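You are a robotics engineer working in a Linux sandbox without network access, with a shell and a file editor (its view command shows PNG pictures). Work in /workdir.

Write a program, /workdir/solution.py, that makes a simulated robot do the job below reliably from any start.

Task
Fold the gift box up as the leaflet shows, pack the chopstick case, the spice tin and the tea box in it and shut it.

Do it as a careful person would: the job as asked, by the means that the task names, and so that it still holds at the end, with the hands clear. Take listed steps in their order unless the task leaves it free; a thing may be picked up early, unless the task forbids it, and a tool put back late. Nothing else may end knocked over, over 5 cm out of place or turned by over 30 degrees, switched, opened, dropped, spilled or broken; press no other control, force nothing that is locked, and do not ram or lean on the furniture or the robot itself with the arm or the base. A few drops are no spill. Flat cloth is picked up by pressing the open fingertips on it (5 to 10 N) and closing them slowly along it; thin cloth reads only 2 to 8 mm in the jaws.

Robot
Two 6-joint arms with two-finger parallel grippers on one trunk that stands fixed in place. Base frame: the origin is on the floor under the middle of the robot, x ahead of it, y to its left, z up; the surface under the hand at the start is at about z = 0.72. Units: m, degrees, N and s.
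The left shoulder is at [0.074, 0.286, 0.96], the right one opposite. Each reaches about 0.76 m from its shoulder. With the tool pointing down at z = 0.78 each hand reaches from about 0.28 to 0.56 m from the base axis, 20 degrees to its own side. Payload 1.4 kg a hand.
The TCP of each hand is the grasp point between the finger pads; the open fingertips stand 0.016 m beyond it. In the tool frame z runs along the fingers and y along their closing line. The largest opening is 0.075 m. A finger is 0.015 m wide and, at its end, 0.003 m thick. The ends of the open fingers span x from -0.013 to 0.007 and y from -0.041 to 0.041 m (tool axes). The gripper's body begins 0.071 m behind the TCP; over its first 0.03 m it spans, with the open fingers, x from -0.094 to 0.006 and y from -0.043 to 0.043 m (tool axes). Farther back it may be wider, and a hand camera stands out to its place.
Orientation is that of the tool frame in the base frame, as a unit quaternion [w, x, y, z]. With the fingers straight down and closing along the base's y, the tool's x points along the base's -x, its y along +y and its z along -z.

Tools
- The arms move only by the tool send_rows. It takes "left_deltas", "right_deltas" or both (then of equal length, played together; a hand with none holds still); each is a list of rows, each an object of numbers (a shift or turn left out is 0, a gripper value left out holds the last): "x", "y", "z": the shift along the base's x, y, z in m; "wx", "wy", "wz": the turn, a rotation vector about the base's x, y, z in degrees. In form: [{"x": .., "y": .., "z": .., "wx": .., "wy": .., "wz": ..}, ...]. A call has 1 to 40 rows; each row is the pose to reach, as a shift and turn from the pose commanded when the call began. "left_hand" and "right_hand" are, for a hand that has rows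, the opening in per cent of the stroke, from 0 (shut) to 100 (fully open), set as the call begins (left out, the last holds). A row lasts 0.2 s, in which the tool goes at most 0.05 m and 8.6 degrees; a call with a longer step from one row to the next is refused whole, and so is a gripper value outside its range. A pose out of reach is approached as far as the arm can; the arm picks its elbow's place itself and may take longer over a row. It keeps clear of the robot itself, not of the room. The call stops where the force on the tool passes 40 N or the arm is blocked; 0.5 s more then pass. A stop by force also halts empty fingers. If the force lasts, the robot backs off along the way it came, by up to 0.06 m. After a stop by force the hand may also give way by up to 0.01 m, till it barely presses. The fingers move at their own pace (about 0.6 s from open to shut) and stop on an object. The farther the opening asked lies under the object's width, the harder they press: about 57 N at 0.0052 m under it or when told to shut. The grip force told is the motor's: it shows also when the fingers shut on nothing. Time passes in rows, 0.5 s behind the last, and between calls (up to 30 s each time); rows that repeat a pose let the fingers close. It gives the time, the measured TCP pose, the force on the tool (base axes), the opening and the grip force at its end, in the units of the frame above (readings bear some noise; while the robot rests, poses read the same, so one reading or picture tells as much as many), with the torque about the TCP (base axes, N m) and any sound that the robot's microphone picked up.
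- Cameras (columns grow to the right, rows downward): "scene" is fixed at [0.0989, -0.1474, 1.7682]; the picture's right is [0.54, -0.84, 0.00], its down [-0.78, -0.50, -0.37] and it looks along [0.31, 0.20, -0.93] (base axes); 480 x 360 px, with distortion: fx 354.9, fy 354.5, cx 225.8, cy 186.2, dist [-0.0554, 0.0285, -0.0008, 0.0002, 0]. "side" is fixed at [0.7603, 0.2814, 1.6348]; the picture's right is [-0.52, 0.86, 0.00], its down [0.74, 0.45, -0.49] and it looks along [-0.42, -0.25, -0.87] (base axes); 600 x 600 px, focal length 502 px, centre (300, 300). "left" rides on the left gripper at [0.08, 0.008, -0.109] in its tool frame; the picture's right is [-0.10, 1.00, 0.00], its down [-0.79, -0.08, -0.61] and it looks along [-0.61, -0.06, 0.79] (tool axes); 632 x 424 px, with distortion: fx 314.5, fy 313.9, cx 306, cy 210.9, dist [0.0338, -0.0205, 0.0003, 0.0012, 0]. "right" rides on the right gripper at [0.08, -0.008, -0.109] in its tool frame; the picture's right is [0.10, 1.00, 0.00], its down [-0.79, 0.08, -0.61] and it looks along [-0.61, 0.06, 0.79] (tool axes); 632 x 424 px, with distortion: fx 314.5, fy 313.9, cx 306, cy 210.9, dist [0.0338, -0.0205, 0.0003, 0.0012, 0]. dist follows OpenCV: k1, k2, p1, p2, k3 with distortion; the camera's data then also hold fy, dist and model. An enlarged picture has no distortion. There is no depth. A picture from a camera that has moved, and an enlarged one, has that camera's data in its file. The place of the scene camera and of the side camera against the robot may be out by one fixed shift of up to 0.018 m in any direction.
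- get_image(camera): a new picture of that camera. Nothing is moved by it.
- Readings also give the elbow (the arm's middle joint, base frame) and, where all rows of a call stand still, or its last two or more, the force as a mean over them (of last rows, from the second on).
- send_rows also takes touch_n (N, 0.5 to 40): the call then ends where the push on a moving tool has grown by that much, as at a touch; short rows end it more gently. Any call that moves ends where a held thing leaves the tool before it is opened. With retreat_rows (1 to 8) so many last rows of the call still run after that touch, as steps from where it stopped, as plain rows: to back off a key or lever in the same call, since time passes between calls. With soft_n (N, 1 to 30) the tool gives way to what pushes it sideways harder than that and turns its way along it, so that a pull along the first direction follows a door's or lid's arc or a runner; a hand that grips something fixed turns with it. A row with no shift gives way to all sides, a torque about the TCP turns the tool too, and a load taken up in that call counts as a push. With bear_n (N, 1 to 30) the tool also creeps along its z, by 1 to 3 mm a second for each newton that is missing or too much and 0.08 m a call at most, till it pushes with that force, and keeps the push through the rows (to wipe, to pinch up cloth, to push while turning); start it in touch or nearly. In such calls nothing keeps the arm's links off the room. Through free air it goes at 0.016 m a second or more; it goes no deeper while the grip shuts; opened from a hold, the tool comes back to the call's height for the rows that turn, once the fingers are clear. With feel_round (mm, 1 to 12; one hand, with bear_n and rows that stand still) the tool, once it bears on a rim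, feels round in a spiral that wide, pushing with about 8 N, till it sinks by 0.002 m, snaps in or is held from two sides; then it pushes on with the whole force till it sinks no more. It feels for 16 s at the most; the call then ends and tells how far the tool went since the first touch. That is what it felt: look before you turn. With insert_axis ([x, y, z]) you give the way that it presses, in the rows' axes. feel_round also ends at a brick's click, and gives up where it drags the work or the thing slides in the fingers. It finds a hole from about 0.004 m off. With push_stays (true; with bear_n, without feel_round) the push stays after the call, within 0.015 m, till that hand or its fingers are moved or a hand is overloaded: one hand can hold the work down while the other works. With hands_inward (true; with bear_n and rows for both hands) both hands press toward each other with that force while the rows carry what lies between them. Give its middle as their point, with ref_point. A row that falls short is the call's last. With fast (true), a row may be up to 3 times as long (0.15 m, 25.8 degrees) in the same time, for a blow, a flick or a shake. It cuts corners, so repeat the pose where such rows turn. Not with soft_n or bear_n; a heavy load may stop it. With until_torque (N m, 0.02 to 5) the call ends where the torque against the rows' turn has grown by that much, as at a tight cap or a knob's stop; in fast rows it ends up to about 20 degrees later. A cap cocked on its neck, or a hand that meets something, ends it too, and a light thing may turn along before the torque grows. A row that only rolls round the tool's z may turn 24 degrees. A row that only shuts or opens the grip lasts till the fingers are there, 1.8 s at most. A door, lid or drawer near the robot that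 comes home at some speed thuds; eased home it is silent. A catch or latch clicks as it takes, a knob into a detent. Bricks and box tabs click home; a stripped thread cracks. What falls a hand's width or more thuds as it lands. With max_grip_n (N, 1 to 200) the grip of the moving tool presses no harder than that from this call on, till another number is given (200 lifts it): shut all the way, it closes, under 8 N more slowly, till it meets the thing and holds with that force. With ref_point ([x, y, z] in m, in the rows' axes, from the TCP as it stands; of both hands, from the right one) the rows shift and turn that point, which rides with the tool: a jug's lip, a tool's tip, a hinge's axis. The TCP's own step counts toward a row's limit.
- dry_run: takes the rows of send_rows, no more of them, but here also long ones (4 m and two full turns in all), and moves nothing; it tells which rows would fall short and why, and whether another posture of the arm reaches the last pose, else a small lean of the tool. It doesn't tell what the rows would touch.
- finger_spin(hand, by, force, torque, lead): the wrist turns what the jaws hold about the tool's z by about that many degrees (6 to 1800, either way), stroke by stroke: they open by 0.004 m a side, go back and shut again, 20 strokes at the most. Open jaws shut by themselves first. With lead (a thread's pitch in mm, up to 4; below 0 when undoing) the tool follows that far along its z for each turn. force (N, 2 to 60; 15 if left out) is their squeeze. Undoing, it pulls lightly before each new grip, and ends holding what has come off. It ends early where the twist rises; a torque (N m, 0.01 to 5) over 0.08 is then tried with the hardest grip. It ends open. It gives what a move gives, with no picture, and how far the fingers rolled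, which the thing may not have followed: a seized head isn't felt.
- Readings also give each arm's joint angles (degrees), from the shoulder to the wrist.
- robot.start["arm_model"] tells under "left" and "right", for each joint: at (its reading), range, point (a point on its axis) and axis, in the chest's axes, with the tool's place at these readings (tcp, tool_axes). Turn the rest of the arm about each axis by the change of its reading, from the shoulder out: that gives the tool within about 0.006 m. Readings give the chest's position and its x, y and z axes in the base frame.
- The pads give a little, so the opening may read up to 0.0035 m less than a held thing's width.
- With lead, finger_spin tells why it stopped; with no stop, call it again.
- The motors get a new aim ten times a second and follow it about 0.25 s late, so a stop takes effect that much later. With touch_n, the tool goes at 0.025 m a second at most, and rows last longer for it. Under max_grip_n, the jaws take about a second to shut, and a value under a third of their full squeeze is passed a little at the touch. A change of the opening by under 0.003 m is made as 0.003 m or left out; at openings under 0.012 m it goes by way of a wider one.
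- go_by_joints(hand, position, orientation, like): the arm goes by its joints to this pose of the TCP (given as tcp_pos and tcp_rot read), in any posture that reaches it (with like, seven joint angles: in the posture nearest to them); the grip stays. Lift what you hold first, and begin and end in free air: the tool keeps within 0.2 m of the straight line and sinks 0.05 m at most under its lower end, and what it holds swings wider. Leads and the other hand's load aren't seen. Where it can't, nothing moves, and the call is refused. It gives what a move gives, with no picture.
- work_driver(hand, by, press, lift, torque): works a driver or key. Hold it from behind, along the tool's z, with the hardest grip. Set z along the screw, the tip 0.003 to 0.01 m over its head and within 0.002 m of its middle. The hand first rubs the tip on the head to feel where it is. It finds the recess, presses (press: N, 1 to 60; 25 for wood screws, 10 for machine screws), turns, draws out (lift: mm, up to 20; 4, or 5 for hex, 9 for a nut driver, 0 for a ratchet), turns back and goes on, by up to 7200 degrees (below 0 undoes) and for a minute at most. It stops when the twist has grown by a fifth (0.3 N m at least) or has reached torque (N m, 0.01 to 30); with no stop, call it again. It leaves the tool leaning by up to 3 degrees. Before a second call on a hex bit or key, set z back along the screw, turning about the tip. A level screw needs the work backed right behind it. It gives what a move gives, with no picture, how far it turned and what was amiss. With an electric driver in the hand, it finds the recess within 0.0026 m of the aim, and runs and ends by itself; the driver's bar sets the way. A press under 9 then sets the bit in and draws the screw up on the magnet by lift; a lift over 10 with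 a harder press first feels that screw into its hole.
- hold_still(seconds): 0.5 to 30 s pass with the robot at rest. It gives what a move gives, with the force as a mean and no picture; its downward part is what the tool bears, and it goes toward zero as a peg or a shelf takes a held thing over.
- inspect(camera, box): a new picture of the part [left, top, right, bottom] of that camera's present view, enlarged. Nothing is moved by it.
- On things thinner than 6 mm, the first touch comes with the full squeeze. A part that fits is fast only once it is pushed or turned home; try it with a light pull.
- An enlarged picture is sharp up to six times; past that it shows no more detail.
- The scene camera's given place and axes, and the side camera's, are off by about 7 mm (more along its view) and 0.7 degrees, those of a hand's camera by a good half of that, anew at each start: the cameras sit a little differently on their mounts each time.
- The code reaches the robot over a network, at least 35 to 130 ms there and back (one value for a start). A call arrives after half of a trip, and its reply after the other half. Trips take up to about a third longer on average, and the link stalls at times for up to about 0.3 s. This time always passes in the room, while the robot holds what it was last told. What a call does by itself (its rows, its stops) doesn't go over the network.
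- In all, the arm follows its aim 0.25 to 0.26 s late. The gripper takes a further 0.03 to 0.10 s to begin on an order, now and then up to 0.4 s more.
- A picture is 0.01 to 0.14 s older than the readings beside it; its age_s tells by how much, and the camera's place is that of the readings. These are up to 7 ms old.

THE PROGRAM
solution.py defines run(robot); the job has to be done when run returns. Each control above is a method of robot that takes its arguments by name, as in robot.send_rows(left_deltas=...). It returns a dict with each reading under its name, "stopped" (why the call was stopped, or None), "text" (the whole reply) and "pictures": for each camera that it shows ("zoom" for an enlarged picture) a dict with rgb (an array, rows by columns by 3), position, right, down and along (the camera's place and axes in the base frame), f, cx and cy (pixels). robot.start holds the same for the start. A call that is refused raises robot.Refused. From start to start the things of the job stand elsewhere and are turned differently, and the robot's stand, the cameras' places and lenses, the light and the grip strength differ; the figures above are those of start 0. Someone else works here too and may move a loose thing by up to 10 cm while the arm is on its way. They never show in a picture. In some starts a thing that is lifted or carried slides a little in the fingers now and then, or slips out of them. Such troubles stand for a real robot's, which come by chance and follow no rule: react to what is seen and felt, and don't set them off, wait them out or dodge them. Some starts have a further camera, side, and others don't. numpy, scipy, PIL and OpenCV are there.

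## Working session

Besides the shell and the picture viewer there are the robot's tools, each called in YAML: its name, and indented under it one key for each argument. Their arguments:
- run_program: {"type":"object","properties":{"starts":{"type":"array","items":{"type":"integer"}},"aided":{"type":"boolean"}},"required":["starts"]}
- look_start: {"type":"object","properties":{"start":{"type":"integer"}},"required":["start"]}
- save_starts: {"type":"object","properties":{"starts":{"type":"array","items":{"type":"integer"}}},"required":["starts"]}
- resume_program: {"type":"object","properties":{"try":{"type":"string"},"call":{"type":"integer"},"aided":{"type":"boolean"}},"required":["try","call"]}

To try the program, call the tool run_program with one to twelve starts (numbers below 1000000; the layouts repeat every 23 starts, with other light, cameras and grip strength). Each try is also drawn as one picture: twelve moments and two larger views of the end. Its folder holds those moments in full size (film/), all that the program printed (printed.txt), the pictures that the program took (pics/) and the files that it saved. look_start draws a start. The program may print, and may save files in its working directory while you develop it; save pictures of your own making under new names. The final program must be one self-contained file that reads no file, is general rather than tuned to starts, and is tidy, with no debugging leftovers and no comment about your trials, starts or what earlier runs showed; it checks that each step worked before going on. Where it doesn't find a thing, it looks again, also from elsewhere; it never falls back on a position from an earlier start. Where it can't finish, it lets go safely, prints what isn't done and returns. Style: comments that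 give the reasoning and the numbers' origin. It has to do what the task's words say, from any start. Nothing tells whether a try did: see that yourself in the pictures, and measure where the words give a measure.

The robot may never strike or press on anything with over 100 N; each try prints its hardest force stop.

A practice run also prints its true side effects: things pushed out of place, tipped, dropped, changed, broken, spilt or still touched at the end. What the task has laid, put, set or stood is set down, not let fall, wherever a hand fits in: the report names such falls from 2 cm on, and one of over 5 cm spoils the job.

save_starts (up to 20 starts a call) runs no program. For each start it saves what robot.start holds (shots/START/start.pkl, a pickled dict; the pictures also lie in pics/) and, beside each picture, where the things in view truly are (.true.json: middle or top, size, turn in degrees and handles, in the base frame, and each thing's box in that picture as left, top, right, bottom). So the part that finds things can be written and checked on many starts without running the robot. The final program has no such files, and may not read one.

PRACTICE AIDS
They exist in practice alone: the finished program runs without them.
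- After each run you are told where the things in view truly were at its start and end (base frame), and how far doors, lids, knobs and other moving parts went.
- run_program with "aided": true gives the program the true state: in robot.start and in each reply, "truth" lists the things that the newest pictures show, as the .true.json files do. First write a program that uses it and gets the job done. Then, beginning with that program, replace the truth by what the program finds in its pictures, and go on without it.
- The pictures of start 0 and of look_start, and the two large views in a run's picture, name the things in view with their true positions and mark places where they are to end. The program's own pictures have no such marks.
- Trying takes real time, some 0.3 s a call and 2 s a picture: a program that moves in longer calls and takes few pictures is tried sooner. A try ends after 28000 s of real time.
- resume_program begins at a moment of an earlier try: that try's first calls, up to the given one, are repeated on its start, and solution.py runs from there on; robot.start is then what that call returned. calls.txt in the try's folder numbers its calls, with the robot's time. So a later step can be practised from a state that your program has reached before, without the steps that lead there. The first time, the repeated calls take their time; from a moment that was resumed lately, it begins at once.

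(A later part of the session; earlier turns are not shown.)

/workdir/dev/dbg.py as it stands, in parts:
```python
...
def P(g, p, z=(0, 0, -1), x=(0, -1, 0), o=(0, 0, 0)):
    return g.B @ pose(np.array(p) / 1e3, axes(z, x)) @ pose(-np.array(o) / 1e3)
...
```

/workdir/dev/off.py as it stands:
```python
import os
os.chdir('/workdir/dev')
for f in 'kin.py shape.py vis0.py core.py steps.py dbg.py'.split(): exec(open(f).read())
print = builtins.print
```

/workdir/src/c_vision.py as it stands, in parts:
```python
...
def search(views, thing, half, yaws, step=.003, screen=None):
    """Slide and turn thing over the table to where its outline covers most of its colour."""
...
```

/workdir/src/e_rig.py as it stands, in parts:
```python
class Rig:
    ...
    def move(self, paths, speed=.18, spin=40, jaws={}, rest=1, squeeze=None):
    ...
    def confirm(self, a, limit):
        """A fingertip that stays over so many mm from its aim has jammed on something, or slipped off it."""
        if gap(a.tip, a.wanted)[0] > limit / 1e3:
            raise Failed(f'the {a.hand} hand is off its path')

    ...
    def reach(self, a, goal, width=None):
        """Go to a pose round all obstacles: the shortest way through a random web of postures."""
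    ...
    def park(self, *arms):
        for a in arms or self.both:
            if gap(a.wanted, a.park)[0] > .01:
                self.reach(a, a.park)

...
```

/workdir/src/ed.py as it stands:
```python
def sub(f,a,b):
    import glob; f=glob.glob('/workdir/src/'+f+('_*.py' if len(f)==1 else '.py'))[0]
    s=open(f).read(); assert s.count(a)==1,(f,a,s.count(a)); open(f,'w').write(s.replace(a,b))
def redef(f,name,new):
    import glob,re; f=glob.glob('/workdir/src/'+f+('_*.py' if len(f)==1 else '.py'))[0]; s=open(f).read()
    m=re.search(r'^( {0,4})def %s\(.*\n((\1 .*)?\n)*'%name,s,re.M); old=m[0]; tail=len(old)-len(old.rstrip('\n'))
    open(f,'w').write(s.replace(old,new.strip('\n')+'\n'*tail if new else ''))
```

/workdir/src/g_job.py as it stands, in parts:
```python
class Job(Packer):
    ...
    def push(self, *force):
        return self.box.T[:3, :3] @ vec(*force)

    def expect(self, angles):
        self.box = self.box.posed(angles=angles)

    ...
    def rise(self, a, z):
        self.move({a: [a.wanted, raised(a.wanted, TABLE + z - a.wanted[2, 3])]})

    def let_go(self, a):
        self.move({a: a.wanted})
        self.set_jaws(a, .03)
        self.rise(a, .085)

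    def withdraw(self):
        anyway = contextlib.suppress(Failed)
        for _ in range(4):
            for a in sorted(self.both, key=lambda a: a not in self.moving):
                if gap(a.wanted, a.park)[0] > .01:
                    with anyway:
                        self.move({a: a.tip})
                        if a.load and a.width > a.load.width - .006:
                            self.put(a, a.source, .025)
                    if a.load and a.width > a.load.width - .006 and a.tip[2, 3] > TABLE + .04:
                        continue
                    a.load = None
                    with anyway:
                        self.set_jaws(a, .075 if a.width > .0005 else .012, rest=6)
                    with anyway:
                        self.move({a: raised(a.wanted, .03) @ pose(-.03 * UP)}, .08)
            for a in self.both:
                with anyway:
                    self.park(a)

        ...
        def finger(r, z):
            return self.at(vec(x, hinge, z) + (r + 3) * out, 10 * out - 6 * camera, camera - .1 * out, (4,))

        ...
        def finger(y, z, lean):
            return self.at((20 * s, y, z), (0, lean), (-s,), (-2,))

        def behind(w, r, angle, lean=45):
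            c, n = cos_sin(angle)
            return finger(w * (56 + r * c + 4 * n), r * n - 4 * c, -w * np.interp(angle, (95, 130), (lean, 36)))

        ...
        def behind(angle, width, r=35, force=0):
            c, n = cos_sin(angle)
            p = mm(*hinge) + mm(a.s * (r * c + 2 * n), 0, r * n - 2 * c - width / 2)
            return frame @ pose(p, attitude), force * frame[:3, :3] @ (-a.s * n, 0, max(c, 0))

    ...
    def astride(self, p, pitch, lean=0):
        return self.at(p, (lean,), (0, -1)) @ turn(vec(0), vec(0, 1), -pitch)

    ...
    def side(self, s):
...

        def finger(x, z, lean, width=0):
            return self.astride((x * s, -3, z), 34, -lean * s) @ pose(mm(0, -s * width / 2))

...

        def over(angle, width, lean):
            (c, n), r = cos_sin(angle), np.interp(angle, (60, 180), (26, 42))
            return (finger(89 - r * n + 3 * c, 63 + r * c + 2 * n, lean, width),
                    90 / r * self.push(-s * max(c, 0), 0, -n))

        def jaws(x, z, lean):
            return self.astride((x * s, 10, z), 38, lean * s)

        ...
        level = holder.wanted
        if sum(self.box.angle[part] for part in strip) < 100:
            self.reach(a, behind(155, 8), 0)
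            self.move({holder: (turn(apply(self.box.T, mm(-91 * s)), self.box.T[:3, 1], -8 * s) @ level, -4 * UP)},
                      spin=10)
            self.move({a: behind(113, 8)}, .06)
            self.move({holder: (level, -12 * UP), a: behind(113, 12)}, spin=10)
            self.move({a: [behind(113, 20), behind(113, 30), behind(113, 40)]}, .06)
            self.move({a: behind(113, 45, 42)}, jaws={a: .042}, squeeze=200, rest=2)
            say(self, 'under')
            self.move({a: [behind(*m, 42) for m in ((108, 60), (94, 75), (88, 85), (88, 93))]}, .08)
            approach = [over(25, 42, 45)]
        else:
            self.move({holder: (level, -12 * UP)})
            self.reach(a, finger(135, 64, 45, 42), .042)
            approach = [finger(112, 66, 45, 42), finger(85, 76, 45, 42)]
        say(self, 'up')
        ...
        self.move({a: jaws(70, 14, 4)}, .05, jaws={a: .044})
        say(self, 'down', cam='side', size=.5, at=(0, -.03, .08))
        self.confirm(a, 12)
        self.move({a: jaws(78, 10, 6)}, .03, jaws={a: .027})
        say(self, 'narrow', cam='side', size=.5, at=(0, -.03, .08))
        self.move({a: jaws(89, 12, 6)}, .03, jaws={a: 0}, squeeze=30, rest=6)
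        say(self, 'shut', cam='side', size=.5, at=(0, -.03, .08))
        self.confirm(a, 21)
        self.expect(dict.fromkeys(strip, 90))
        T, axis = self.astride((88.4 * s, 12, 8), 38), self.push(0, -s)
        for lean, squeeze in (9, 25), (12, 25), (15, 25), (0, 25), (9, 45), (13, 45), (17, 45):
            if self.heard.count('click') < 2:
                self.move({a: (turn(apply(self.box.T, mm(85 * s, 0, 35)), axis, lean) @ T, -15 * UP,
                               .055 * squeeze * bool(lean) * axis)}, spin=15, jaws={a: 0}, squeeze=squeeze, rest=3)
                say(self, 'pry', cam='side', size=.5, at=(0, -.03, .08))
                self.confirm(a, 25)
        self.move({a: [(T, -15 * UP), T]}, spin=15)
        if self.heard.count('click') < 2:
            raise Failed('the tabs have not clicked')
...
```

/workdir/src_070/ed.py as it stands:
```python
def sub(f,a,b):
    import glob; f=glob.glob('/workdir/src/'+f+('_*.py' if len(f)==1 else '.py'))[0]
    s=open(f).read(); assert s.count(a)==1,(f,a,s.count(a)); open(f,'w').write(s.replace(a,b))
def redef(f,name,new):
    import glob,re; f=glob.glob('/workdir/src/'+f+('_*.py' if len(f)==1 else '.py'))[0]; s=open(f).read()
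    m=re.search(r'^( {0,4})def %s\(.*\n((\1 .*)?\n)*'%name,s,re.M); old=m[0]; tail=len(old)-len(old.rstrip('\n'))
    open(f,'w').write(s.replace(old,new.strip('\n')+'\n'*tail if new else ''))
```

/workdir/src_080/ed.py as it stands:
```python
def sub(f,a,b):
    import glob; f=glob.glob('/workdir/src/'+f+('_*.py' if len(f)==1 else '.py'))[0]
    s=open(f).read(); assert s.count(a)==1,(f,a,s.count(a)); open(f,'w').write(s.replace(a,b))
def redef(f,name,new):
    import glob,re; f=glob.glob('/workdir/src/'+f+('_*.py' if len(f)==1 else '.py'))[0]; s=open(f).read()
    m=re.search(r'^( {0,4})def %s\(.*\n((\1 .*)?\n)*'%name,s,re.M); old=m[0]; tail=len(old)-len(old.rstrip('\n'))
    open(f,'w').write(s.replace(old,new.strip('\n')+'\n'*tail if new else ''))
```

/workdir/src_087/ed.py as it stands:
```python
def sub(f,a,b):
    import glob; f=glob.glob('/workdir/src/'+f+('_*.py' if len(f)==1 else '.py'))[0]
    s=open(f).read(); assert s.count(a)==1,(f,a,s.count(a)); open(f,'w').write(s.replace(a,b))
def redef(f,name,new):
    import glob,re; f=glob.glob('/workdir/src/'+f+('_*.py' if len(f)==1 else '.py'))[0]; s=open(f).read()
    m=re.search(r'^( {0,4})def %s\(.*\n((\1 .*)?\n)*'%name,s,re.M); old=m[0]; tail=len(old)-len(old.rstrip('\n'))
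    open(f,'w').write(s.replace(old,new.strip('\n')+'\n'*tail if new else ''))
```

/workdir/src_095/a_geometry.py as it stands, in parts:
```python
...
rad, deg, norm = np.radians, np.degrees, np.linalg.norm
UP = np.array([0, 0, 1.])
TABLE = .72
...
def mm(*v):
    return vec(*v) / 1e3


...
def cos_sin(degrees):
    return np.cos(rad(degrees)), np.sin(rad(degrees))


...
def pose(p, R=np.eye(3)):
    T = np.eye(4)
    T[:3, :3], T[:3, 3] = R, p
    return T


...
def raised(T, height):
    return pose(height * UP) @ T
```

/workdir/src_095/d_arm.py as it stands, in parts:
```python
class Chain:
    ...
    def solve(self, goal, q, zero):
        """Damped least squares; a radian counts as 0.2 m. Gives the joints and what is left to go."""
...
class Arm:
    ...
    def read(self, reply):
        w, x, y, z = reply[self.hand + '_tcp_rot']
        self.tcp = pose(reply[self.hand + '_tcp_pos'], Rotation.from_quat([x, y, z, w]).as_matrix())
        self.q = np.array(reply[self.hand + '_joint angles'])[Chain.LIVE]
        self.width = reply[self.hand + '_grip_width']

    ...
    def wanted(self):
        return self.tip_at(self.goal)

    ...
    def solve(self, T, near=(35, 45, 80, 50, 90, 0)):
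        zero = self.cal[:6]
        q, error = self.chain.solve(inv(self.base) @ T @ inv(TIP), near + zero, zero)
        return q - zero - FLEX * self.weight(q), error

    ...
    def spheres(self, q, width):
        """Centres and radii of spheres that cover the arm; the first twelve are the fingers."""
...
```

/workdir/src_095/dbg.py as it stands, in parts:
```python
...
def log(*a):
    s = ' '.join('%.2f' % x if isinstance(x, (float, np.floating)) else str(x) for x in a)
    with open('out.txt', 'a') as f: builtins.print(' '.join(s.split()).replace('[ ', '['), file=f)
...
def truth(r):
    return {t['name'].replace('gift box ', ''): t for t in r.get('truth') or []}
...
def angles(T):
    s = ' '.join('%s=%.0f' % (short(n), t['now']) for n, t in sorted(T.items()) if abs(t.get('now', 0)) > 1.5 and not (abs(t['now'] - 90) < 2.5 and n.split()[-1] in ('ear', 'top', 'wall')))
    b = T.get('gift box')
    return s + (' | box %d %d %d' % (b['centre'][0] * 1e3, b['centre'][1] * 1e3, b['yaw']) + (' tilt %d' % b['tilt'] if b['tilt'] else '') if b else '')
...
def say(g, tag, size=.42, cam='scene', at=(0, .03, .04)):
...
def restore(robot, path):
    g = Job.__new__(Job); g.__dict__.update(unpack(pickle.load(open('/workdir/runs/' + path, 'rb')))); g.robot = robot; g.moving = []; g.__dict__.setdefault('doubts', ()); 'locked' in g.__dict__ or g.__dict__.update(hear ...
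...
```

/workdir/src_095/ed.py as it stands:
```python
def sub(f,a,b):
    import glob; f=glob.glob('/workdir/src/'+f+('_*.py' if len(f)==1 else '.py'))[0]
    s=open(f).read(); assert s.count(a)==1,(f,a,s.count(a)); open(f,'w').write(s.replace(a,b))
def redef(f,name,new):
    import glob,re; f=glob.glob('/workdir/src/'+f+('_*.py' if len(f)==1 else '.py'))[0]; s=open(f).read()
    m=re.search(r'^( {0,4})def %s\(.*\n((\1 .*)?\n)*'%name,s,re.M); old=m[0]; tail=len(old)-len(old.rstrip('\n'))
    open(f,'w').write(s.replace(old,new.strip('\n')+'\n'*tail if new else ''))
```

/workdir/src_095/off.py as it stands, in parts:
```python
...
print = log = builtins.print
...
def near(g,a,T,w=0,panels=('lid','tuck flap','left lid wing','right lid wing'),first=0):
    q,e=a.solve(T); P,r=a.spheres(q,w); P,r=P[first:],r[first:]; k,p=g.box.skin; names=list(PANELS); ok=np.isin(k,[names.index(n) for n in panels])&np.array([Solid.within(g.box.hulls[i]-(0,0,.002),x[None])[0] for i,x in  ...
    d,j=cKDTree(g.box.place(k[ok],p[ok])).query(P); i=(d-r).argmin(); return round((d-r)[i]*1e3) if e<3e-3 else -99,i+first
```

```bash
cd /workdir
for r in 097 098; do grep -hE "^#[0-9]+ (open|in|down|narrow|shut|pry) |^side|^!" runs/${r}*/out.txt | sed -E 's/(lid|tf|.lw)=-?[0-9]+ //g' | cut -c1-150; done
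```

```text
#288 open L [-91 10 3] e[-2 -2 -3] w1 R [79 -6 56] e[0 -3 -3] w42 | riw=10 rwt=80 | box 419 -2 -91
#295 in R [75 -3 38] e[-5 0 -1] w36 | lbe=87 riw=28 rwt=104 | box 421 -5 -90
#297 down R [68 11 15] e[-2 1 1] w44 | lbe=86 riw=40 rwt=104 | box 433 -1 -88
#299 narrow R [76 12 12] e[-2 3 2] w27 | lbe=86 riw=58 rwt=103 | box 435 1 -89
#301 shut R [81 18 18] e[-8 8 6] w6 | lbe=86 riw=101 rwt=79 | box 442 3 -90 tilt 2
#303 pry R [83 15 8] e[-9 3 -1] w8 | lbe=86 riw=98 rwt=83 | box 442 4 -90
#305 pry R [83 16 8] e[-11 4 -1] w10 | lbe=86 riw=94 rwt=86 | box 443 4 -89
!306 heard: click, click
#307 pry R [82 17 8] e[-14 5 -2] w12 | lbe=86 | box 444 7 -89
#339 open L [-79 -5 58] e[1 -2 -1] w42 R [90 7 6] e[2 -2 -2] w6 | liw=10 low=87 lwt=76 | box 402 -4 -90
#346 in L [-74 -5 39] e[5 -2 0] w36 | bw=87 liw=29 lwt=102 | box 404 -2 -91
#348 down L [-67 12 17] e[3 2 3] w44 | bw=87 liw=42 lwt=102 | box 417 -6 -92
#350 narrow L [-73 12 14] e[5 2 4] w27 | bw=87 liw=60 lwt=102 | box 418 -10 -92
#352 shut L [-79 15 18] e[10 5 6] w6 | bw=87 liw=109 lwt=72 | box 423 -12 -91 tilt 1
side: test
#389 open L [-84 -13 49] e[-5 -10 -10] w42 R [90 11 7] e[0 0 0] w6 | liw=56 low=76 lwt=57 | box 399 1 -90
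#396 in L [-78 -6 37] e[2 -3 -2] w36 | liw=85 low=87 lwt=54 | box 399 3 -91
#398 down L [-69 9 14] e[1 -1 0] w44 | liw=83 low=88 lwt=62 | box 406 -3 -92
#400 narrow L [-76 10 11] e[2 0 1] w25 | liw=93 lwt=73 | box 407 -5 -92
#402 shut L [-80 13 17] e[9 3 5] w6 | liw=110 lwt=70 | box 411 -6 -91 tilt 2
#404 pry L [-84 11 8] e[8 0 -1] w9 | liw=102 lwt=78 | box 412 -7 -92
#406 pry L [-84 12 8] e[10 0 -1] w12 | liw=95 lwt=86 | box 412 -7 -92
!407 heard: click, click
#408 pry L [-86 13 8] e[10 1 -2] w14 | | box 412 -7 -92
```

```bash
cd /workdir/src && PRE='
@wrap(Rig,"confirm")
def _(g,inner,a,limit):
    if limit==21: SHOW.append("side")
    inner(g,a,limit)
' ./mk 096_start32/ears/side
```

```text
(no output)
```

resume_program:
  try: "096_start32"
  call: 264
  aided: true

```text
start 32: the program ran to its end; ended at 1155 s after 278 calls; force stops 0; side effects: none; picture: runs/099_start32/film.png
truly, at the start (base frame, m): gift box middle [0.379, 0.047, 0.721], turned -126.0 degrees; chopstick case middle [0.343, 0.406, 0.728], turned 27.0 degrees; gift box inside top [0.382, 0.045, 0.722], turned -126.0 degrees; spice tin middle [0.344, -0.327, 0.729], turned -81.0 degrees; tea box middle [0.45, -0.306, 0.729], turned 99.0 degrees; gift box left front ear middle [0.377, 0.189, 0.721], turned to -0.0 degrees (shut 90.0, open 0.0); gift box front wall middle [0.309, 0.098, 0.721], turned to 0.0 degrees (shut 90.0, open 0.0); gift box left outer wall middle [0.451, 0.146, 0.721], turned to -0.0 degrees (shut 90.0, open 0.0); gift box left wall top middle [0.471, 0.172, 0.721], turned to 0.0 degrees (shut 90.0, open 0.0); gift box right back ear middle [0.381, -0.095, 0.721], turned to 0.0 degrees (shut 90.0, open 0.0); gift box right inner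 wall middle [0.268, -0.105, 0.721], turned to 0.0 degrees (shut 90.0, open 0.0); gift box left inner wall middle [0.49, 0.199, 0.721], turned to 0.0 degrees (shut 90.0, open 0.0); gift box right lid wing middle [0.457, -0.141, 0.721], turned to 0.0 degrees (shut 90.0, open 0.0); gift box right wall top middle [0.287, -0.078, 0.721], turned to 0.0 degrees (shut 90.0, open 0.0); gift box right outer wall middle [0.307, -0.052, 0.721], turned to -0.0 degrees (shut 90.0, open 0.0); gift box left back ear middle [0.515, 0.088, 0.721], turned to 0.0 degrees (shut 90.0, open 0.0)
truly, at the end (base frame, m): gift box middle [0.424, 0.02, 0.721], turned -91.0 degrees; chopstick case middle [0.343, 0.406, 0.728], turned 27.0 degrees; gift box inside top [0.428, 0.02, 0.722], turned -91.0 degrees; spice tin middle [0.361, -0.373, 0.729], turned 0.0 degrees; tea box middle [0.484, -0.374, 0.729], turned 179.0 degrees; gift box left inner wall middle [0.426, 0.208, 0.721], turned to 0.1 degrees (shut 90.0, open 0.0); gift box left wall top middle [0.426, 0.176, 0.721], turned to 0.1 degrees (shut 90.0, open 0.0)
truly, parts that move: gift box left front ear turns from 90 (shut) to 0 (open) degrees: -0 at the start, -0 to 92 on the way, 90.4 at the end; gift box front wall turns from 90 (shut) to 0 (open) degrees: 0 at the start, 0 to 91.6 on the way, 87.8 at the end; gift box left outer wall turns from 90 (shut) to 0 (open) degrees: -0 at the start, -0 to 7.7 on the way, 0.1 at the end; gift box left wall top turns from 90 (shut) to 0 (open) degrees: 0 at the start, 0 to 0.2 on the way, 0.1 at the end; gift box right back ear turns from 90 (shut) to 0 (open) degrees: 0 at the start, 0 to 94.1 on the way, 87.9 at the end; gift box right inner wall turns from 90 (shut) to 0 (open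) degrees: 0 at the start, 0 to 127.1 on the way, 73.8 at the end; gift box left inner wall turns from 90 (shut) to 0 (open) degrees: 0 at the start, 0 to 0.2 on the way, 0.1 at the end; gift box right lid wing turns from 90 (shut) to 0 (open) degrees: 0 at the start, -3.6 to 1.7 on the way, 1.4 at the end
```

```bash
cd /workdir && for r in 099; do grep -hE "^#[0-9]+ (open|in|down|narrow|shut|pry) |^side|^!" runs/${r}*/out.txt | sed -E 's/(lid|tf|.lw)=-?[0-9]+ //g' | cut -c1-150; done; sed -n '/CHECKPOINT ears/,/ open /p' runs/096_start32/out.txt | cut -c1-140;  grep -E "prod|gripped|clamped|under| up " runs/097*/out.txt | cut -c1-170; grep -h -A1 clamped runs/096*/out.txt | grep locate | cut -c1-70 | tr '\n' ';'
```

```text
#285 open L [-91 10 2] e[-3 -2 -5] w1 R [77 -4 59] e[-3 -1 0] w42
#291 in R [77 -6 36] e[-2 -2 -3] w36
#292 down R [69 10 14] e[-1 0 0] w44
#293 narrow R [75 12 12] e[-4 2 2] w27
#294 shut R [82 15 16] e[-7 5 4] w6
#296 pry R [85 13 4] e[-7 1 -5] w9 | bw=82 fw=87 lbe=86 riw=124 rwt=56 | box 433 3 -89
#298 pry R [86 13 4] e[-8 1 -5] w12 | bw=82 fw=87 lbe=86 riw=122 rwt=57 | box 433 4 -89
#300 pry R [88 13 3] e[-8 1 -6] w14 | bw=82 fw=88 lbe=86 riw=121 rwt=59 | box 433 4 -89
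#302 pry R [84 11 3] e[-4 -1 -5] w6 | bw=82 fw=88 lbe=86 riw=122 rwt=58 | box 431 2 -90 tilt 2
#304 pry R [84 14 4] e[-8 2 -5] w7 | bw=82 fw=88 lbe=86 riw=118 rwt=62 | box 433 4 -88 tilt 1
#306 pry R [78 18 10] e[-17 6 0] w7 | bw=82 fw=88 lbe=86 riw=117 rwt=63 | box 436 10 -88 tilt 2
#308 pry R [75 19 12] e[-21 7 2] w9 | bw=82 lbe=86 riw=114 rwt=66 | box 438 14 -88 tilt 3
side: the tabs have not clicked
#352 open L [-88 5 4] e[3 -4 -3] w1 R [83 -13 49] e[3 -10 -10] w42 | riw=78 row=76 rwt=38 | box 408 -2 -93
#359 in R [79 -9 35] e[0 -5 -4] w36 | bw=81 lbe=87 rfe=92 riw=97 rwt=44 | box 409 -7 -91
#361 down R [69 8 13] e[-1 -2 -1] w44 | bw=81 lbe=87 riw=98 rwt=46 | box 417 0 -89
#363 narrow R [75 12 11] e[-3 2 1] w26 | bw=81 lbe=86 riw=113 rwt=50 | box 420 2 -89 tilt 1
#365 shut R [83 13 16] e[-6 4 4] w6 | bw=81 lbe=86 riw=125 rwt=54 | box 423 2 -90 tilt 3
#367 pry R [86 12 3] e[-7 0 -5] w10 | bw=82 lbe=86 riw=122 rwt=58 | box 424 3 -90
#369 pry R [88 12 3] e[-6 0 -6] w13 | bw=82 lbe=86 riw=118 rwt=61 | box 424 3 -90
#371 pry R [88 12 3] e[-7 0 -6] w15 | bw=82 lbe=86 riw=117 rwt=63 | box 424 3 -90
#373 pry R [85 10 3] e[-3 -2 -5] w6 | bw=82 lbe=86 riw=124 rwt=56 | box 422 1 -90 tilt 4
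#375 pry R [83 13 4] e[-10 1 -5] w7 | bw=82 lbe=86 riw=121 rwt=59 | box 425 6 -89 tilt 1
#377 pry R [77 17 9] e[-18 5 -1] w7 | bw=82 lbe=86 riw=120 rwt=60 | box 428 11 -89 tilt 2
#379 pry R [77 17 12] e[-20 5 1] w10 | bw=82 lbe=86 riw=114 rwt=66 | box 429 12 -88 tilt 3
side: the tabs have not clicked
#410 open L [-88 10 3] e[0 -2 -3] R [84 -12 49] e[4 -9 -10] w42 | riw=78 row=76 rwt=38 | box 419 3 -93
#417 in R [79 -8 35] e[-1 -5 -4] w36 | bw=85 lbe=87 riw=97 row=87 rwt=44 | box 419 1 -92
#419 down R [70 9 13] e[0 -1 -1] w44 | bw=85 lbe=87 riw=99 rwt=46 | box 426 7 -90
#421 narrow R [77 11 10] e[-1 1 0] w26 | bw=84 lbe=86 riw=112 rwt=51 | box 428 7 -90 tilt 2
#423 shut R [84 12 15] e[-5 2 3] w6 | bw=82 lbe=86 riw=124 rwt=56 | box 431 6 -91 tilt 3
#425 pry R [87 10 2] e[-6 -1 -7] w10 | bw=82 lbe=86 riw=115 rwt=65 | box 432 8 -91
#427 pry R [86 11 2] e[-8 -1 -7] w12 | bw=82 lbe=86 riw=114 rwt=66 | box 433 8 -91
#429 pry R [88 11 2] e[-7 -1 -8] w14 | bw=83 lbe=86 riw=114 rwt=66 | box 433 8 -91
#431 pry R [85 9 1] e[-4 -3 -7] w6 | bw=83 lbe=86 riw=116 rwt=64 | box 432 7 -92 tilt 2
#433 pry R [84 14 4] e[-8 2 -5] w7 | bw=83 lbe=86 riw=113 rwt=67 | box 435 9 -90 tilt 1
#435 pry R [79 18 9] e[-15 6 -1] w7 | bw=83 lbe=86 riw=113 rwt=67 | box 438 14 -90 tilt 3
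#437 pry R [79 17 13] e[-17 5 3] w8 | bw=83 lbe=86 riw=112 rwt=68 | box 438 15 -90 tilt 5
side: the tabs have not clicked
#481 open L [-89 10 5] e[0 -2 -1] R [82 -12 49] e[3 -9 -10] w42 | riw=76 row=76 rwt=39 | box 412 -1 -91
!487 stopped in row 3 (right hand): the held thing left the tool; the commanded pose is now the measured one
#488 in R [64 4 48] e[-15 7 9] w36 | bw=81 lbe=87 rfe=110 riw=100 rwt=23 | box 425 8 -90
side: the right hand is off its path
#531 open L [-89 9 5] e[-1 -2 -2] R [83 -13 49] e[3 -10 -10] w42 | riw=76 row=76 rwt=39 | box 410 -3 -91
#538 in R [64 4 48] e[-15 7 9] w36 | bw=81 lbe=87 rfe=114 riw=110 rwt=11 | box 423 5 -90
side: the right hand is off its path
!539 stopped in row 3 (right hand): the held thing left the tool; the commanded pose is now the measured one
CHECKPOINT ears 264 t=592 22:06:19
#266 locate 264 0.94 err [0.3 -0.4 -0.3] lfe 92/78
#272 prod L [-89 9 2] e[-1 -3 -1] w26 R [116 88 100] e[0 0 1]
#275 gripped L [-88 13 8] e[1 2 1] R [116 88 101] e[0 0 1]
#276 clamped L [-88 13 8] e[1 2 2] R [164 104 99] e[4 -1 -1]
#277 locate 239 0.80 err [-0.5 -0.5 -0. ] bw 89/88
#283 under L [-90 10 3] e[-1 -2 -4] w1 R [192 -2 60] e[3 1 -3] w42
#284 up L [-91 9 2] e[-2 -2 -5] w1 R [108 -1 73] e[3 2 0] w42
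#285 open L [-91 9 2] e[-2 -2 -5] w1 R [77 -4 59] e[-2 -1 0] w42
#272 prod L [-89 9 2] e[0 -3 -1] w26 R [118 88 99] e[2 0 -1]
#275 gripped L [-88 12 8] e[1 1 1] w1 R [118 89 99] e[2 1 -1]
#276 clamped L [-88 12 8] e[1 1 1] w1 R [165 105 99] e[5 0 -1]
#284 under L [-91 10 3] e[-1 -2 -3] w1 R [191 -3 59] e[3 0 -3] w42 | riw=7 row=37 rwt=7 | box 419 -2 -90
#286 up L [-91 10 3] e[-2 -2 -3] w1 R [106 -3 73] e[1 1 0] w42 | riw=4 rwt=4 | box 419 -2 -90
#231 locate 363 0.96 err [-0.3 0.5 -0.6] bw 88/88;#262 locate 337 0.87 err [-0.6 0.4 0. ] bw 87/86;#316 locate 294 0.83 err [1.5 0.2 -0.1] bw 86/86 rwt 30/84;#293 locate 291 0.93 err [-0.5 0.4 -0.1] bw 89/89;#277 locate 239 0.80 err [-0.5 -0.5 -0. ] bw 89/88;#273 locate 278 0.83 err [-0.4 -1.4 0.5] bw 87/88;#328 locate 203 0.79 err [-1.1 -2.8 -0.2] bw 89/88 rwt 60/85;#283 locate 322 0.85 err [-0.1 0.4 0.1] bw 87/87 lfe 96/90;#337 locate 270 0.75 err [-0.1 -0.6 -0.4] bw 86/87 lfe 96/90 rwt 1/57;#384 locate 273 0.87 err [0.3 -0.3 -0.2] bw 87/88 lfe 96/90 rwt 54/33 ;#248 locate 322 0.97 err [0.1 0.2 -0.2] bw 87/87;#303 locate 224 0.77 err [-0.6 1.1 -0.2] bw 87/87 rwt 3/57;#289 locate 209 0.71 err [1.1 -0.6 0.3] bw 88/87;#331 locate 197 0.79 err [5.4 -1.3 0.1] bw 89/88;#378 locate 167 0.68 err [0.9 -1.1 0.1] bw 87/87 rwt 2/45 riw 91/59;#420 locate 244 0.94 err [0.5 -0.8 0.4] bw 88/87;#260 locate 285 0.87 err [0. 0.5 0.3] bw 89/89 lfe 94/89;#315 locate 191 0.69 err [0.3 0.1 0.2] bw 90/89 rwt 28/53 riw 45/55;#290 locate 246 0.87 err [-1. -0.7 -0.4] bw 87/88;#344 locate 172 0.76 err [6. -0.7 -0.5] bw 89/89 rwt 4/58;#391 locate 174 0.76 err [-1.2 -0.2 -0.2] bw 88/88 rwt 3/52;#434 locate 193 0.88 err [-0.8 -0.6 -0.3] bw 89/89 rwt 30/84;#271 locate 283 0.97 err [-0.2 -0. -0.1] bw 87/88;#262 locate 316 0.84 err [0.5 -1. 0.3] bw 88/89;
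```

```bash
cd /workdir/src && cat > x2.py <<'E'
def run(robot):
    r = robot.inspect(camera='side', box=[150,150,450,450]); log(angles(truth(r)))
    with open('log00.pkl', 'ab') as f:
        pickle.dump(dict(tag='s', n=0, pic=r['pictures']['zoom']), f)
        for c in 'left', 'right': pickle.dump(dict(tag=c, n=0, pic=robot.get_image(camera=c)['pictures'][c]), f)
E
./b x2.py; sed -n 283,292p ../runs/099_start32/calls.txt | cut -c1-150; head -30 ../runs/099_start32/calls.txt | tail -12 | cut -c1-100
```

```text
283 633.1 s send_rows
284 635.3 s send_rows
285 637.1 s send_rows
286 638.5 s send_rows
287 639.8 s send_rows
288 641.0 s send_rows
289 642.6 s send_rows
290 648.4 s send_rows
291 649.6 s send_rows
292 651.0 s send_rows
19 22.7 s get_image
20 25.3 s send_rows
21 25.3 s get_image
22 29.0 s send_rows
23 29.1 s get_image
24 38.1 s send_rows
25 38.1 s get_image
26 45.0 s send_rows
27 45.1 s inspect
28 51.9 s send_rows
29 51.9 s get_image
30 55.1 s send_rows
```

resume_program:
  try: "096_start32"
  call: 285
  aided: true

```text
start 32: the program ran to its end; ended at 639 s after 3 calls; force stops 0; side effects: gift box left front ear is still touched; gift box left back ear is still touched; gift box right inner is still touched; picture: runs/100_start32/film.png
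truly, at the start (base frame, m): gift box middle [0.379, 0.047, 0.721], turned -126.0 degrees; chopstick case middle [0.343, 0.406, 0.728], turned 27.0 degrees; gift box inside top [0.382, 0.045, 0.722], turned -126.0 degrees; spice tin middle [0.344, -0.327, 0.729], turned -81.0 degrees; tea box middle [0.45, -0.306, 0.729], turned 99.0 degrees; gift box left front ear middle [0.377, 0.189, 0.721], turned to -0.0 degrees (shut 90.0, open 0.0); gift box front wall middle [0.309, 0.098, 0.721], turned to 0.0 degrees (shut 90.0, open 0.0); gift box left outer wall middle [0.451, 0.146, 0.721], turned to -0.0 degrees (shut 90.0, open 0.0); gift box left wall top middle [0.471, 0.172, 0.721], turned to 0.0 degrees (shut 90.0, open 0.0); gift box right back ear middle [0.381, -0.095, 0.721], turned to 0.0 degrees (shut 90.0, open 0.0); gift box right inner wall middle [0.268, -0.105, 0.721], turned to 0.0 degrees (shut 90.0, open 0.0); gift box left inner wall middle [0.49, 0.199, 0.721], turned to 0.0 degrees (shut 90.0, open 0.0); gift box right lid wing middle [0.457, -0.141, 0.721], turned to 0.0 degrees (shut 90.0, open 0.0); gift box right wall top middle [0.287, -0.078, 0.721], turned to 0.0 degrees (shut 90.0, open 0.0); gift box right outer wall middle [0.307, -0.052, 0.721], turned to -0.0 degrees (shut 90.0, open 0.0); gift box left back ear middle [0.515, 0.088, 0.721], turned to 0.0 degrees (shut 90.0, open 0.0)
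truly, at the end (base frame, m): gift box middle [0.419, -0.002, 0.721], turned -91.0 degrees; chopstick case middle [0.343, 0.406, 0.728], turned 27.0 degrees; gift box inside top [0.423, -0.003, 0.722], turned -91.0 degrees; spice tin middle [0.361, -0.373, 0.729], turned 0.0 degrees; tea box middle [0.484, -0.374, 0.729], turned 179.0 degrees; gift box right wall top middle [0.417, -0.091, 0.785], turned to 40.4 degrees (shut 90.0, open 0.0); gift box left back ear middle [0.45, 0.086, 0.749], turned to 88.9 degrees (shut 90.0, open 0.0); gift box right inner wall middle [0.418, -0.059, 0.789], turned to 43.9 degrees (shut 90.0, open 0.0); gift box left front ear middle [0.388, 0.087, 0.751], turned to 88.8 degrees (shut 90.0, open 0.0); gift box left outer wall middle [0.42, 0.12, 0.721], turned to 0.8 degrees (shut 90.0, open 0.0); gift box right outer wall middle [0.417, -0.093, 0.752], turned to 90.4 degrees (shut 90.0, open 0.0); gift box right front ear middle [0.385, -0.089, 0.751], turned to 92.4 degrees (shut 90.0, open 0.0); gift box right back ear middle [0.448, -0.091, 0.749], turned to 90.0 degrees (shut 90.0, open 0.0); gift box left wall top middle [0.421, 0.153, 0.722], turned to 0.0 degrees (shut 90.0, open 0.0); gift box right lid wing middle [0.481, -0.109, 0.838], turned to -3.4 degrees (shut 90.0, open 0.0); gift box left inner wall middle [0.421, 0.186, 0.722], turned to -0.0 degrees (shut 90.0, open 0.0)
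truly, parts that move: gift box left front ear turns from 90 (shut) to 0 (open) degrees: -0 at the start, -0 to 89.7 on the way, 88.8 at the end; gift box front wall turns from 90 (shut) to 0 (open) degrees: 0 at the start, 0 to 88.5 on the way, 88.5 at the end; gift box left outer wall turns from 90 (shut) to 0 (open) degrees: -0 at the start, -0 to 7.8 on the way, 0.8 at the end; gift box left wall top turns from 90 (shut) to 0 (open) degrees: 0 at the start, 0 to 0 on the way, 0 at the end; gift box right back ear turns from 90 (shut) to 0 (open) degrees: 0 at the start, 0 to 90.1 on the way, 90 at the end; gift box right inner wall turns from 90 (shut) to 0 (open) degrees: 0 at the start, 0 to 43.9 on the way, 43.9 at the end; gift box left inner wall turns from 90 (shut) to 0 (open) degrees: 0 at the start, 0 to 0 on the way, -0 at the end; gift box right lid wing turns from 90 (shut) to 0 (open) degrees: 0 at the start, -3.4 to 1.3 on the way, -3.4 at the end
```

```bash
cd /workdir && cat runs/100*/out.txt; python3 dev/sheet.py 100_start32 3 500
```

```text
riw=44 rlw=-3 rwt=40 | box 419 -2 -91
```

```bash
cd /workdir/src
python3 - <<'E'
from ed import *
s=open('g_job.py').read(); i=s.index("            self.move({a: behind(113, 45, 42)}"); j=s.index("        self.expect(dict.fromkeys(strip, 90))")
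s=s[:i]+'''            self.move({a: behind(113, 45, 36)}, jaws={a: .036}, squeeze=200, rest=2)
            say(self, 'under')
            self.move({a: [behind(*m, 36) for m in ((108, 60), (94, 75), (86, 85), (84, 92))]}, .08)
            approach = [over(12, 45), over(25, 45)]
        else:
            self.move({holder: (level, -12 * UP)})
            self.reach(a, finger(138, 64, 45, 36), .036)
            approach = [finger(115, 66, 45, 36), finger(88, 74, 45, 36)]
        say(self, 'up')
        self.move({a: approach + [over(45, 45), over(65, 42), over(80, 33)]}, .02)
        say(self, 'open')
        self.confirm(a, 15)
        self.move({a: die(65, 33, -3, 6)}, .03, jaws={a: .016}, squeeze=200, rest=2)
        say(self, 'die')
        self.move({a: [die(58, 24, -2, 7), die(50, 18, 1, 6)]}, .02)
        say(self, 'die')
        self.move({a: die(36, 14, 7, 3)}, .02)
        say(self, 'die')
        self.confirm(a, 15)
        self.let_go(holder)
        self.park(holder)
        self.move({a: jaws(80, 11, 2)}, .04, jaws={a: .024})
        say(self, 'narrow', cam='side', size=.5, at=(0, -.03, .08))
        self.confirm(a, 15)
        self.move({a: jaws(89, 12, 6)}, .03, jaws={a: 0}, squeeze=30, rest=6)
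        say(self, 'shut', cam='side', size=.5, at=(0, -.03, .08))
        self.confirm(a, 21)
'''+s[j:]
open('g_job.py','w').write(s)
sub('g',"""        def over(angle, width, lean):
            (c, n), r = cos_sin(angle), np.interp(angle, (60, 180), (26, 42))
            return (finger(89 - r * n + 3 * c, 63 + r * c + 2 * n, lean, width),
                    90 / r * self.push(-s * max(c, 0), 0, -n))
""","""        def over(angle, lean):
            c, n = cos_sin(angle)
            return finger(89 - 21 * n + 3 * c, 63 + 21 * c + 2 * n, lean, 36), 4.3 * self.push(-s * c, 0, -n)

        def die(z, lean, y, force):
            return finger(90 - 16 * cos_sin(lean)[0], z, lean, 16, y), -force * UP
""")
sub('g',"""        def finger(x, z, lean, width=0):
            return self.astride((x * s, -3, z), 34, -lean * s) @""","""        def finger(x, z, lean, width=0, y=-3):
            return self.astride((x * s, y, z), 35 + y / 3, -lean * s) @""")
sub('g',"(9, 25), (12, 25), (15, 25), (0, 25), (9, 45), (13, 45), (17, 45):","(9, 25), (12, 25), (15, 25), (18, 25), (0, 25), (12, 32), (17, 32):")
E
cat > t14.py <<'E'
exec(open('/workdir/src/off.py').read())
for st in 32,34,36:
  g=restore(None,'096_start%d/cp_ears.pkl'%st); g.expect({'front wall':88,'back wall':89}); print(st,g.box.angle['lid'],g.box.angle['tuck flap'])
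  for s in 1,-1:
    a,h=g.arm[s],g.arm[-s]; out=[]
    Q,R=h.spheres(h.solve(g.astride((-88.4*s,12,7),36))[0],.003)
    for x,y,z,p,lean,w in (61,-3,70,34,31,42),(58,-3,51,34,14,42),(69,-3,69,34,33,36),(75,1,50,35.3,18,16),(75,7,36,37.3,14,16),(68,10,11,38,-2,24),(86,10,12,38,-6,6):
        T=g.astride((x*s,y,z),p,-lean*s)@pose(mm(0,-s*w/2)); P,r=a.spheres(a.solve(T)[0],w/1e3); D=norm(P[:,None]-Q,axis=2)-R-r[:,None]; out+=[(*map(int,near(g,a,T,w/1e3)),round(D.min()*1e3))]
    print(s,out)
E
python3 t14.py; SHOW=side ONCE=1 ./mk 096_start32/ears/sides
```

```text
32 -7.0045512421564124 25.97580361880358
1 [(40, 8, 95), (36, 16, 44), (41, 8, 104), (35, 16, 63), (31, 16, 46), (18, 25, -20), (16, 25, -25)]
-1 [(40, 9, 91), (36, 17, 44), (41, 9, 101), (35, 17, 64), (31, 17, 46), (17, 25, -21), (15, 25, -25)]
34 -9.2884964669191 18.98394049698539
1 [(42, 8, 92), (40, 16, 42), (42, 8, 101), (38, 16, 61), (34, 16, 44), (30, 25, -23), (29, 25, -27)]
-1 [(42, 9, 92), (39, 17, 42), (42, 9, 101), (38, 17, 62), (34, 17, 44), (30, 25, -23), (29, 25, -27)]
36 -7.662612834087656 19.15905821865954
1 [(40, 8, 93), (37, 16, 42), (41, 8, 103), (36, 16, 62), (32, 16, 44), (26, 25, -22), (25, 25, -27)]
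-1 [(40, 9, 90), (37, 17, 42), (41, 9, 100), (36, 17, 62), (32, 17, 44), (25, 25, -23), (23, 25, -27)]
```

resume_program:
  try: "096_start32"
  call: 264
  aided: true

```text
start 32: the program ran to its end; ended at 733 s after 86 calls; force stops 0; side effects: none; picture: runs/101_start32/film.png
truly, at the start (base frame, m): gift box middle [0.379, 0.047, 0.721], turned -126.0 degrees; chopstick case middle [0.343, 0.406, 0.728], turned 27.0 degrees; gift box inside top [0.382, 0.045, 0.722], turned -126.0 degrees; spice tin middle [0.344, -0.327, 0.729], turned -81.0 degrees; tea box middle [0.45, -0.306, 0.729], turned 99.0 degrees; gift box left front ear middle [0.377, 0.189, 0.721], turned to -0.0 degrees (shut 90.0, open 0.0); gift box front wall middle [0.309, 0.098, 0.721], turned to 0.0 degrees (shut 90.0, open 0.0); gift box left outer wall middle [0.451, 0.146, 0.721], turned to -0.0 degrees (shut 90.0, open 0.0); gift box left wall top middle [0.471, 0.172, 0.721], turned to 0.0 degrees (shut 90.0, open 0.0); gift box right back ear middle [0.381, -0.095, 0.721], turned to 0.0 degrees (shut 90.0, open 0.0); gift box right inner wall middle [0.268, -0.105, 0.721], turned to 0.0 degrees (shut 90.0, open 0.0); gift box left inner wall middle [0.49, 0.199, 0.721], turned to 0.0 degrees (shut 90.0, open 0.0); gift box right lid wing middle [0.457, -0.141, 0.721], turned to 0.0 degrees (shut 90.0, open 0.0); gift box right wall top middle [0.287, -0.078, 0.721], turned to 0.0 degrees (shut 90.0, open 0.0); gift box right outer wall middle [0.307, -0.052, 0.721], turned to -0.0 degrees (shut 90.0, open 0.0); gift box left back ear middle [0.515, 0.088, 0.721], turned to 0.0 degrees (shut 90.0, open 0.0)
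truly, at the end (base frame, m): gift box middle [0.398, 0.099, 0.721], turned -101.0 degrees; chopstick case middle [0.343, 0.406, 0.728], turned 27.0 degrees; gift box inside top [0.402, 0.098, 0.722], turned -101.0 degrees; spice tin middle [0.361, -0.373, 0.729], turned 0.0 degrees; tea box middle [0.484, -0.374, 0.729], turned 179.0 degrees; gift box left inner wall middle [0.423, 0.227, 0.793], turned to 25.5 degrees (shut 90.0, open 0.0); gift box left wall top middle [0.424, 0.236, 0.762], turned to 45.1 degrees (shut 90.0, open 0.0); gift box left front ear middle [0.383, 0.192, 0.751], turned to 89.2 degrees (shut 90.0, open 0.0); gift box left outer wall middle [0.42, 0.212, 0.74], turned to 38.2 degrees (shut 90.0, open 0.0); gift box left lid wing middle [0.489, 0.189, 0.837], turned to -1.3 degrees (shut 90.0, open 0.0); gift box left back ear middle [0.447, 0.181, 0.752], turned to 86.7 degrees (shut 90.0, open 0.0)
truly, parts that move: gift box left front ear turns from 90 (shut) to 0 (open) degrees: -0 at the start, -0 to 90.1 on the way, 89.2 at the end; gift box front wall turns from 90 (shut) to 0 (open) degrees: 0 at the start, 0 to 89.1 on the way, 87.8 at the end; gift box left outer wall turns from 90 (shut) to 0 (open) degrees: -0 at the start, -0 to 89.4 on the way, 38.2 at the end; gift box left wall top turns from 90 (shut) to 0 (open) degrees: 0 at the start, 0 to 101 on the way, 45.1 at the end; gift box right back ear turns from 90 (shut) to 0 (open) degrees: 0 at the start, 0 to 90 on the way, 89.5 at the end; gift box right inner wall turns from 90 (shut) to 0 (open) degrees: 0 at the start, 0 to 108.6 on the way, 92.5 at the end; gift box left inner wall turns from 90 (shut) to 0 (open) degrees: 0 at the start, 0 to 63.3 on the way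, 25.5 at the end; gift box right lid wing turns from 90 (shut) to 0 (open) degrees: 0 at the start, 0 to 1.2 on the way, 1.2 at the end
```

```bash
cd /workdir && cat > src/sl <<'E'
#!/bin/bash
cd /workdir/runs; n=${1:-$(ls | tail -1 | cut -c1-3)}; grep -hE "^#[0-9]+ (up|open|die|in|down|narrow|shut|pry) |^side|^!|^\[" ${n}*/out.txt | sed -E 's/(lid|tf)=-?[0-9]+ //g' | cut -c1-150
E
chmod +x src/sl; src/sl
```

```text
#286 up L [-91 9 3] e[-2 -3 -4] w1 R [106 -2 72] e[1 1 1] w36 | riw=4 rwt=4 | box 420 -2 -90
#288 open L [-91 10 3] e[-2 -3 -4] w1 R [84 -4 56] e[0 -1 -2] w36 | riw=12 rwt=77 | box 419 -1 -90
#290 die L [-91 10 3] e[-2 -3 -4] w1 R [87 -4 55] e[4 -1 -6] w17 | riw=32 row=87 | box 419 -1 -90
!291 stopped in row 4 (right hand): the held thing left the tool; the commanded pose is now the measured one
#293 die L [-90 10 2] e[-1 -3 -5] w1 R [86 -10 39] e[4 -11 -9] w17 | riw=60 rwt=100 | box 419 -2 -91
#295 die L [-91 9 1] e[-2 -3 -5] w1 R [84 -6 32] e[2 -12 -2] w14 | riw=68 rwt=98 | box 419 -2 -91
#301 narrow R [75 13 21] e[-5 3 10] w24 | lbe=87 riw=64 rwt=95 | box 432 1 -87
#303 shut R [81 15 25] e[-8 5 13] w6 | bw=83 lbe=86 riw=109 rwt=72 | box 438 4 -90 tilt 1
#305 pry R [84 12 19] e[-9 0 10] w8 | bw=83 lbe=86 riw=104 rwt=76 | box 438 4 -89
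#307 pry R [84 13 18] e[-10 1 9] w8 | bw=83 lbe=86 riw=101 rwt=80 | box 439 4 -89
!308 heard: click, click
#309 pry R [86 14 18] e[-10 2 8] w12 | bw=84 lbe=86 riw=93 rwt=87 | box 439 4 -89
#334 up L [-105 -4 69] e[-1 -1 -2] w36 R [93 9 12] e[1 -1 5] w6 | liw=3 low=86 lwt=4 riw=93 | box 413 -8 -90 tilt 1
#336 open L [-83 -8 53] e[1 -5 -6] w36 R [93 10 12] e[1 -1 5] w6 | liw=10 riw=93 | box 413 -8 -90
#338 die L [-85 -8 52] e[-2 -5 -8] w16 R [93 10 12] e[1 -1 5] w6 | liw=42 lwt=95 riw=93 | box 413 -8 -89
#340 die L [-81 -11 34] e[1 -12 -13] w16 R [93 10 12] e[1 -1 6] w6 | liw=61 lwt=101 riw=93 | box 413 -8 -89
#342 die L [-80 -7 26] e[2 -14 -8] w16 R [93 10 12] e[1 -1 5] w6 | liw=63 lwt=101 riw=93 | box 413 -8 -89
[('run', 1598), ('<module>', 1), ('side', 1382), ('confirm', 631)] Failed('the left hand is off its path')
```

```bash
cd /workdir/src && python3 - <<'E'
from ed import *
sub('g',"die(65, 33, -3, 6)","die(65, 33, -2, 5)")
sub('g',"""[die(58, 24, -2, 7), die(50, 18, 1, 6)]}, .02)
        say(self, 'die')
        self.move({a: die(36, 14, 7, 3)}, .02)
        say(self, 'die')
        self.confirm(a, 15)
""","""[die(58, 24, 1, 4.5), die(50, 18, 4, 3)]}, .02)
        say(self, 'die')
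        self.move({a: die(36, 14, 10, 1, 30)}, .03, jaws={a: .03})
        say(self, 'die')
        self.confirm(a, 18)
""")
sub('g',"""        def die(z, lean, y, force):
            return finger(90 - 16 * cos_sin(lean)[0], z, lean, 16, y), -force * UP""","""        def die(z, lean, y, force, width=16):
            return finger(90 - width * cos_sin(lean)[0], z, lean, width, y), -force * UP""")
sub('g',"self.move({a: jaws(80, 11, 2)}, .04, jaws={a: .024})","self.move({a: (jaws(78, 10, 3), -2 * UP)}, .04)")
sub('g',"""                        self.move({a: raised(a.wanted, .03) @ pose(-.03 * UP)}, .08)
""","""                        self.move({a: raised(a.wanted, .03) @ pose(-.03 * UP)}, .08)
                        self.rise(a, max(.13, a.wanted[2, 3] - TABLE))
""")
E
SHOW=side ONCE=1 ./mk 096_start32/ears/sides
```

```text
(no output)
```

resume_program:
  try: "096_start32"
  call: 264
  aided: true

```text
start 32: the program ran to its end; ended at 685 s after 58 calls; force stops 0; side effects: none; picture: runs/102_start32/film.png
truly, at the start (base frame, m): gift box middle [0.379, 0.047, 0.721], turned -126.0 degrees; chopstick case middle [0.343, 0.406, 0.728], turned 27.0 degrees; gift box inside top [0.382, 0.045, 0.722], turned -126.0 degrees; spice tin middle [0.344, -0.327, 0.729], turned -81.0 degrees; tea box middle [0.45, -0.306, 0.729], turned 99.0 degrees; gift box left front ear middle [0.377, 0.189, 0.721], turned to -0.0 degrees (shut 90.0, open 0.0); gift box front wall middle [0.309, 0.098, 0.721], turned to 0.0 degrees (shut 90.0, open 0.0); gift box left outer wall middle [0.451, 0.146, 0.721], turned to -0.0 degrees (shut 90.0, open 0.0); gift box left wall top middle [0.471, 0.172, 0.721], turned to 0.0 degrees (shut 90.0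, open 0.0); gift box right back ear middle [0.381, -0.095, 0.721], turned to 0.0 degrees (shut 90.0, open 0.0); gift box right inner wall middle [0.268, -0.105, 0.721], turned to 0.0 degrees (shut 90.0, open 0.0); gift box left inner wall middle [0.49, 0.199, 0.721], turned to 0.0 degrees (shut 90.0, open 0.0); gift box right lid wing middle [0.457, -0.141, 0.721], turned to 0.0 degrees (shut 90.0, open 0.0); gift box right wall top middle [0.287, -0.078, 0.721], turned to 0.0 degrees (shut 90.0, open 0.0); gift box right outer wall middle [0.307, -0.052, 0.721], turned to -0.0 degrees (shut 90.0, open 0.0); gift box left back ear middle [0.515, 0.088, 0.721], turned to 0.0 degrees (shut 90.0, open 0.0)
truly, at the end (base frame, m): gift box middle [0.424, -0.001, 0.721], turned -94.0 degrees; chopstick case middle [0.343, 0.406, 0.728], turned 27.0 degrees; gift box inside top [0.428, -0.001, 0.722], turned -94.0 degrees; spice tin middle [0.361, -0.373, 0.729], turned 0.0 degrees; tea box middle [0.484, -0.374, 0.729], turned 179.0 degrees; gift box left inner wall middle [0.436, 0.187, 0.721], turned to 0.0 degrees (shut 90.0, open 0.0)
truly, parts that move: gift box left front ear turns from 90 (shut) to 0 (open) degrees: -0 at the start, -0 to 90.1 on the way, 89 at the end; gift box front wall turns from 90 (shut) to 0 (open) degrees: 0 at the start, 0 to 87.8 on the way, 87.4 at the end; gift box left outer wall turns from 90 (shut) to 0 (open) degrees: -0 at the start, -0 to 8.2 on the way, 0.6 at the end; gift box left wall top turns from 90 (shut) to 0 (open) degrees: 0 at the start, 0 to 0 on the way, 0 at the end; gift box right back ear turns from 90 (shut) to 0 (open) degrees: 0 at the start, 0 to 93.8 on the way, 88.6 at the end; gift box right inner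 wall turns from 90 (shut) to 0 (open) degrees: 0 at the start, 0 to 136.1 on the way, 77.9 at the end; gift box left inner wall turns from 90 (shut) to 0 (open) degrees: 0 at the start, 0 to 0 on the way, 0 at the end; gift box right lid wing turns from 90 (shut) to 0 (open) degrees: 0 at the start, -3.1 to 1.2 on the way, -1.3 at the end
```

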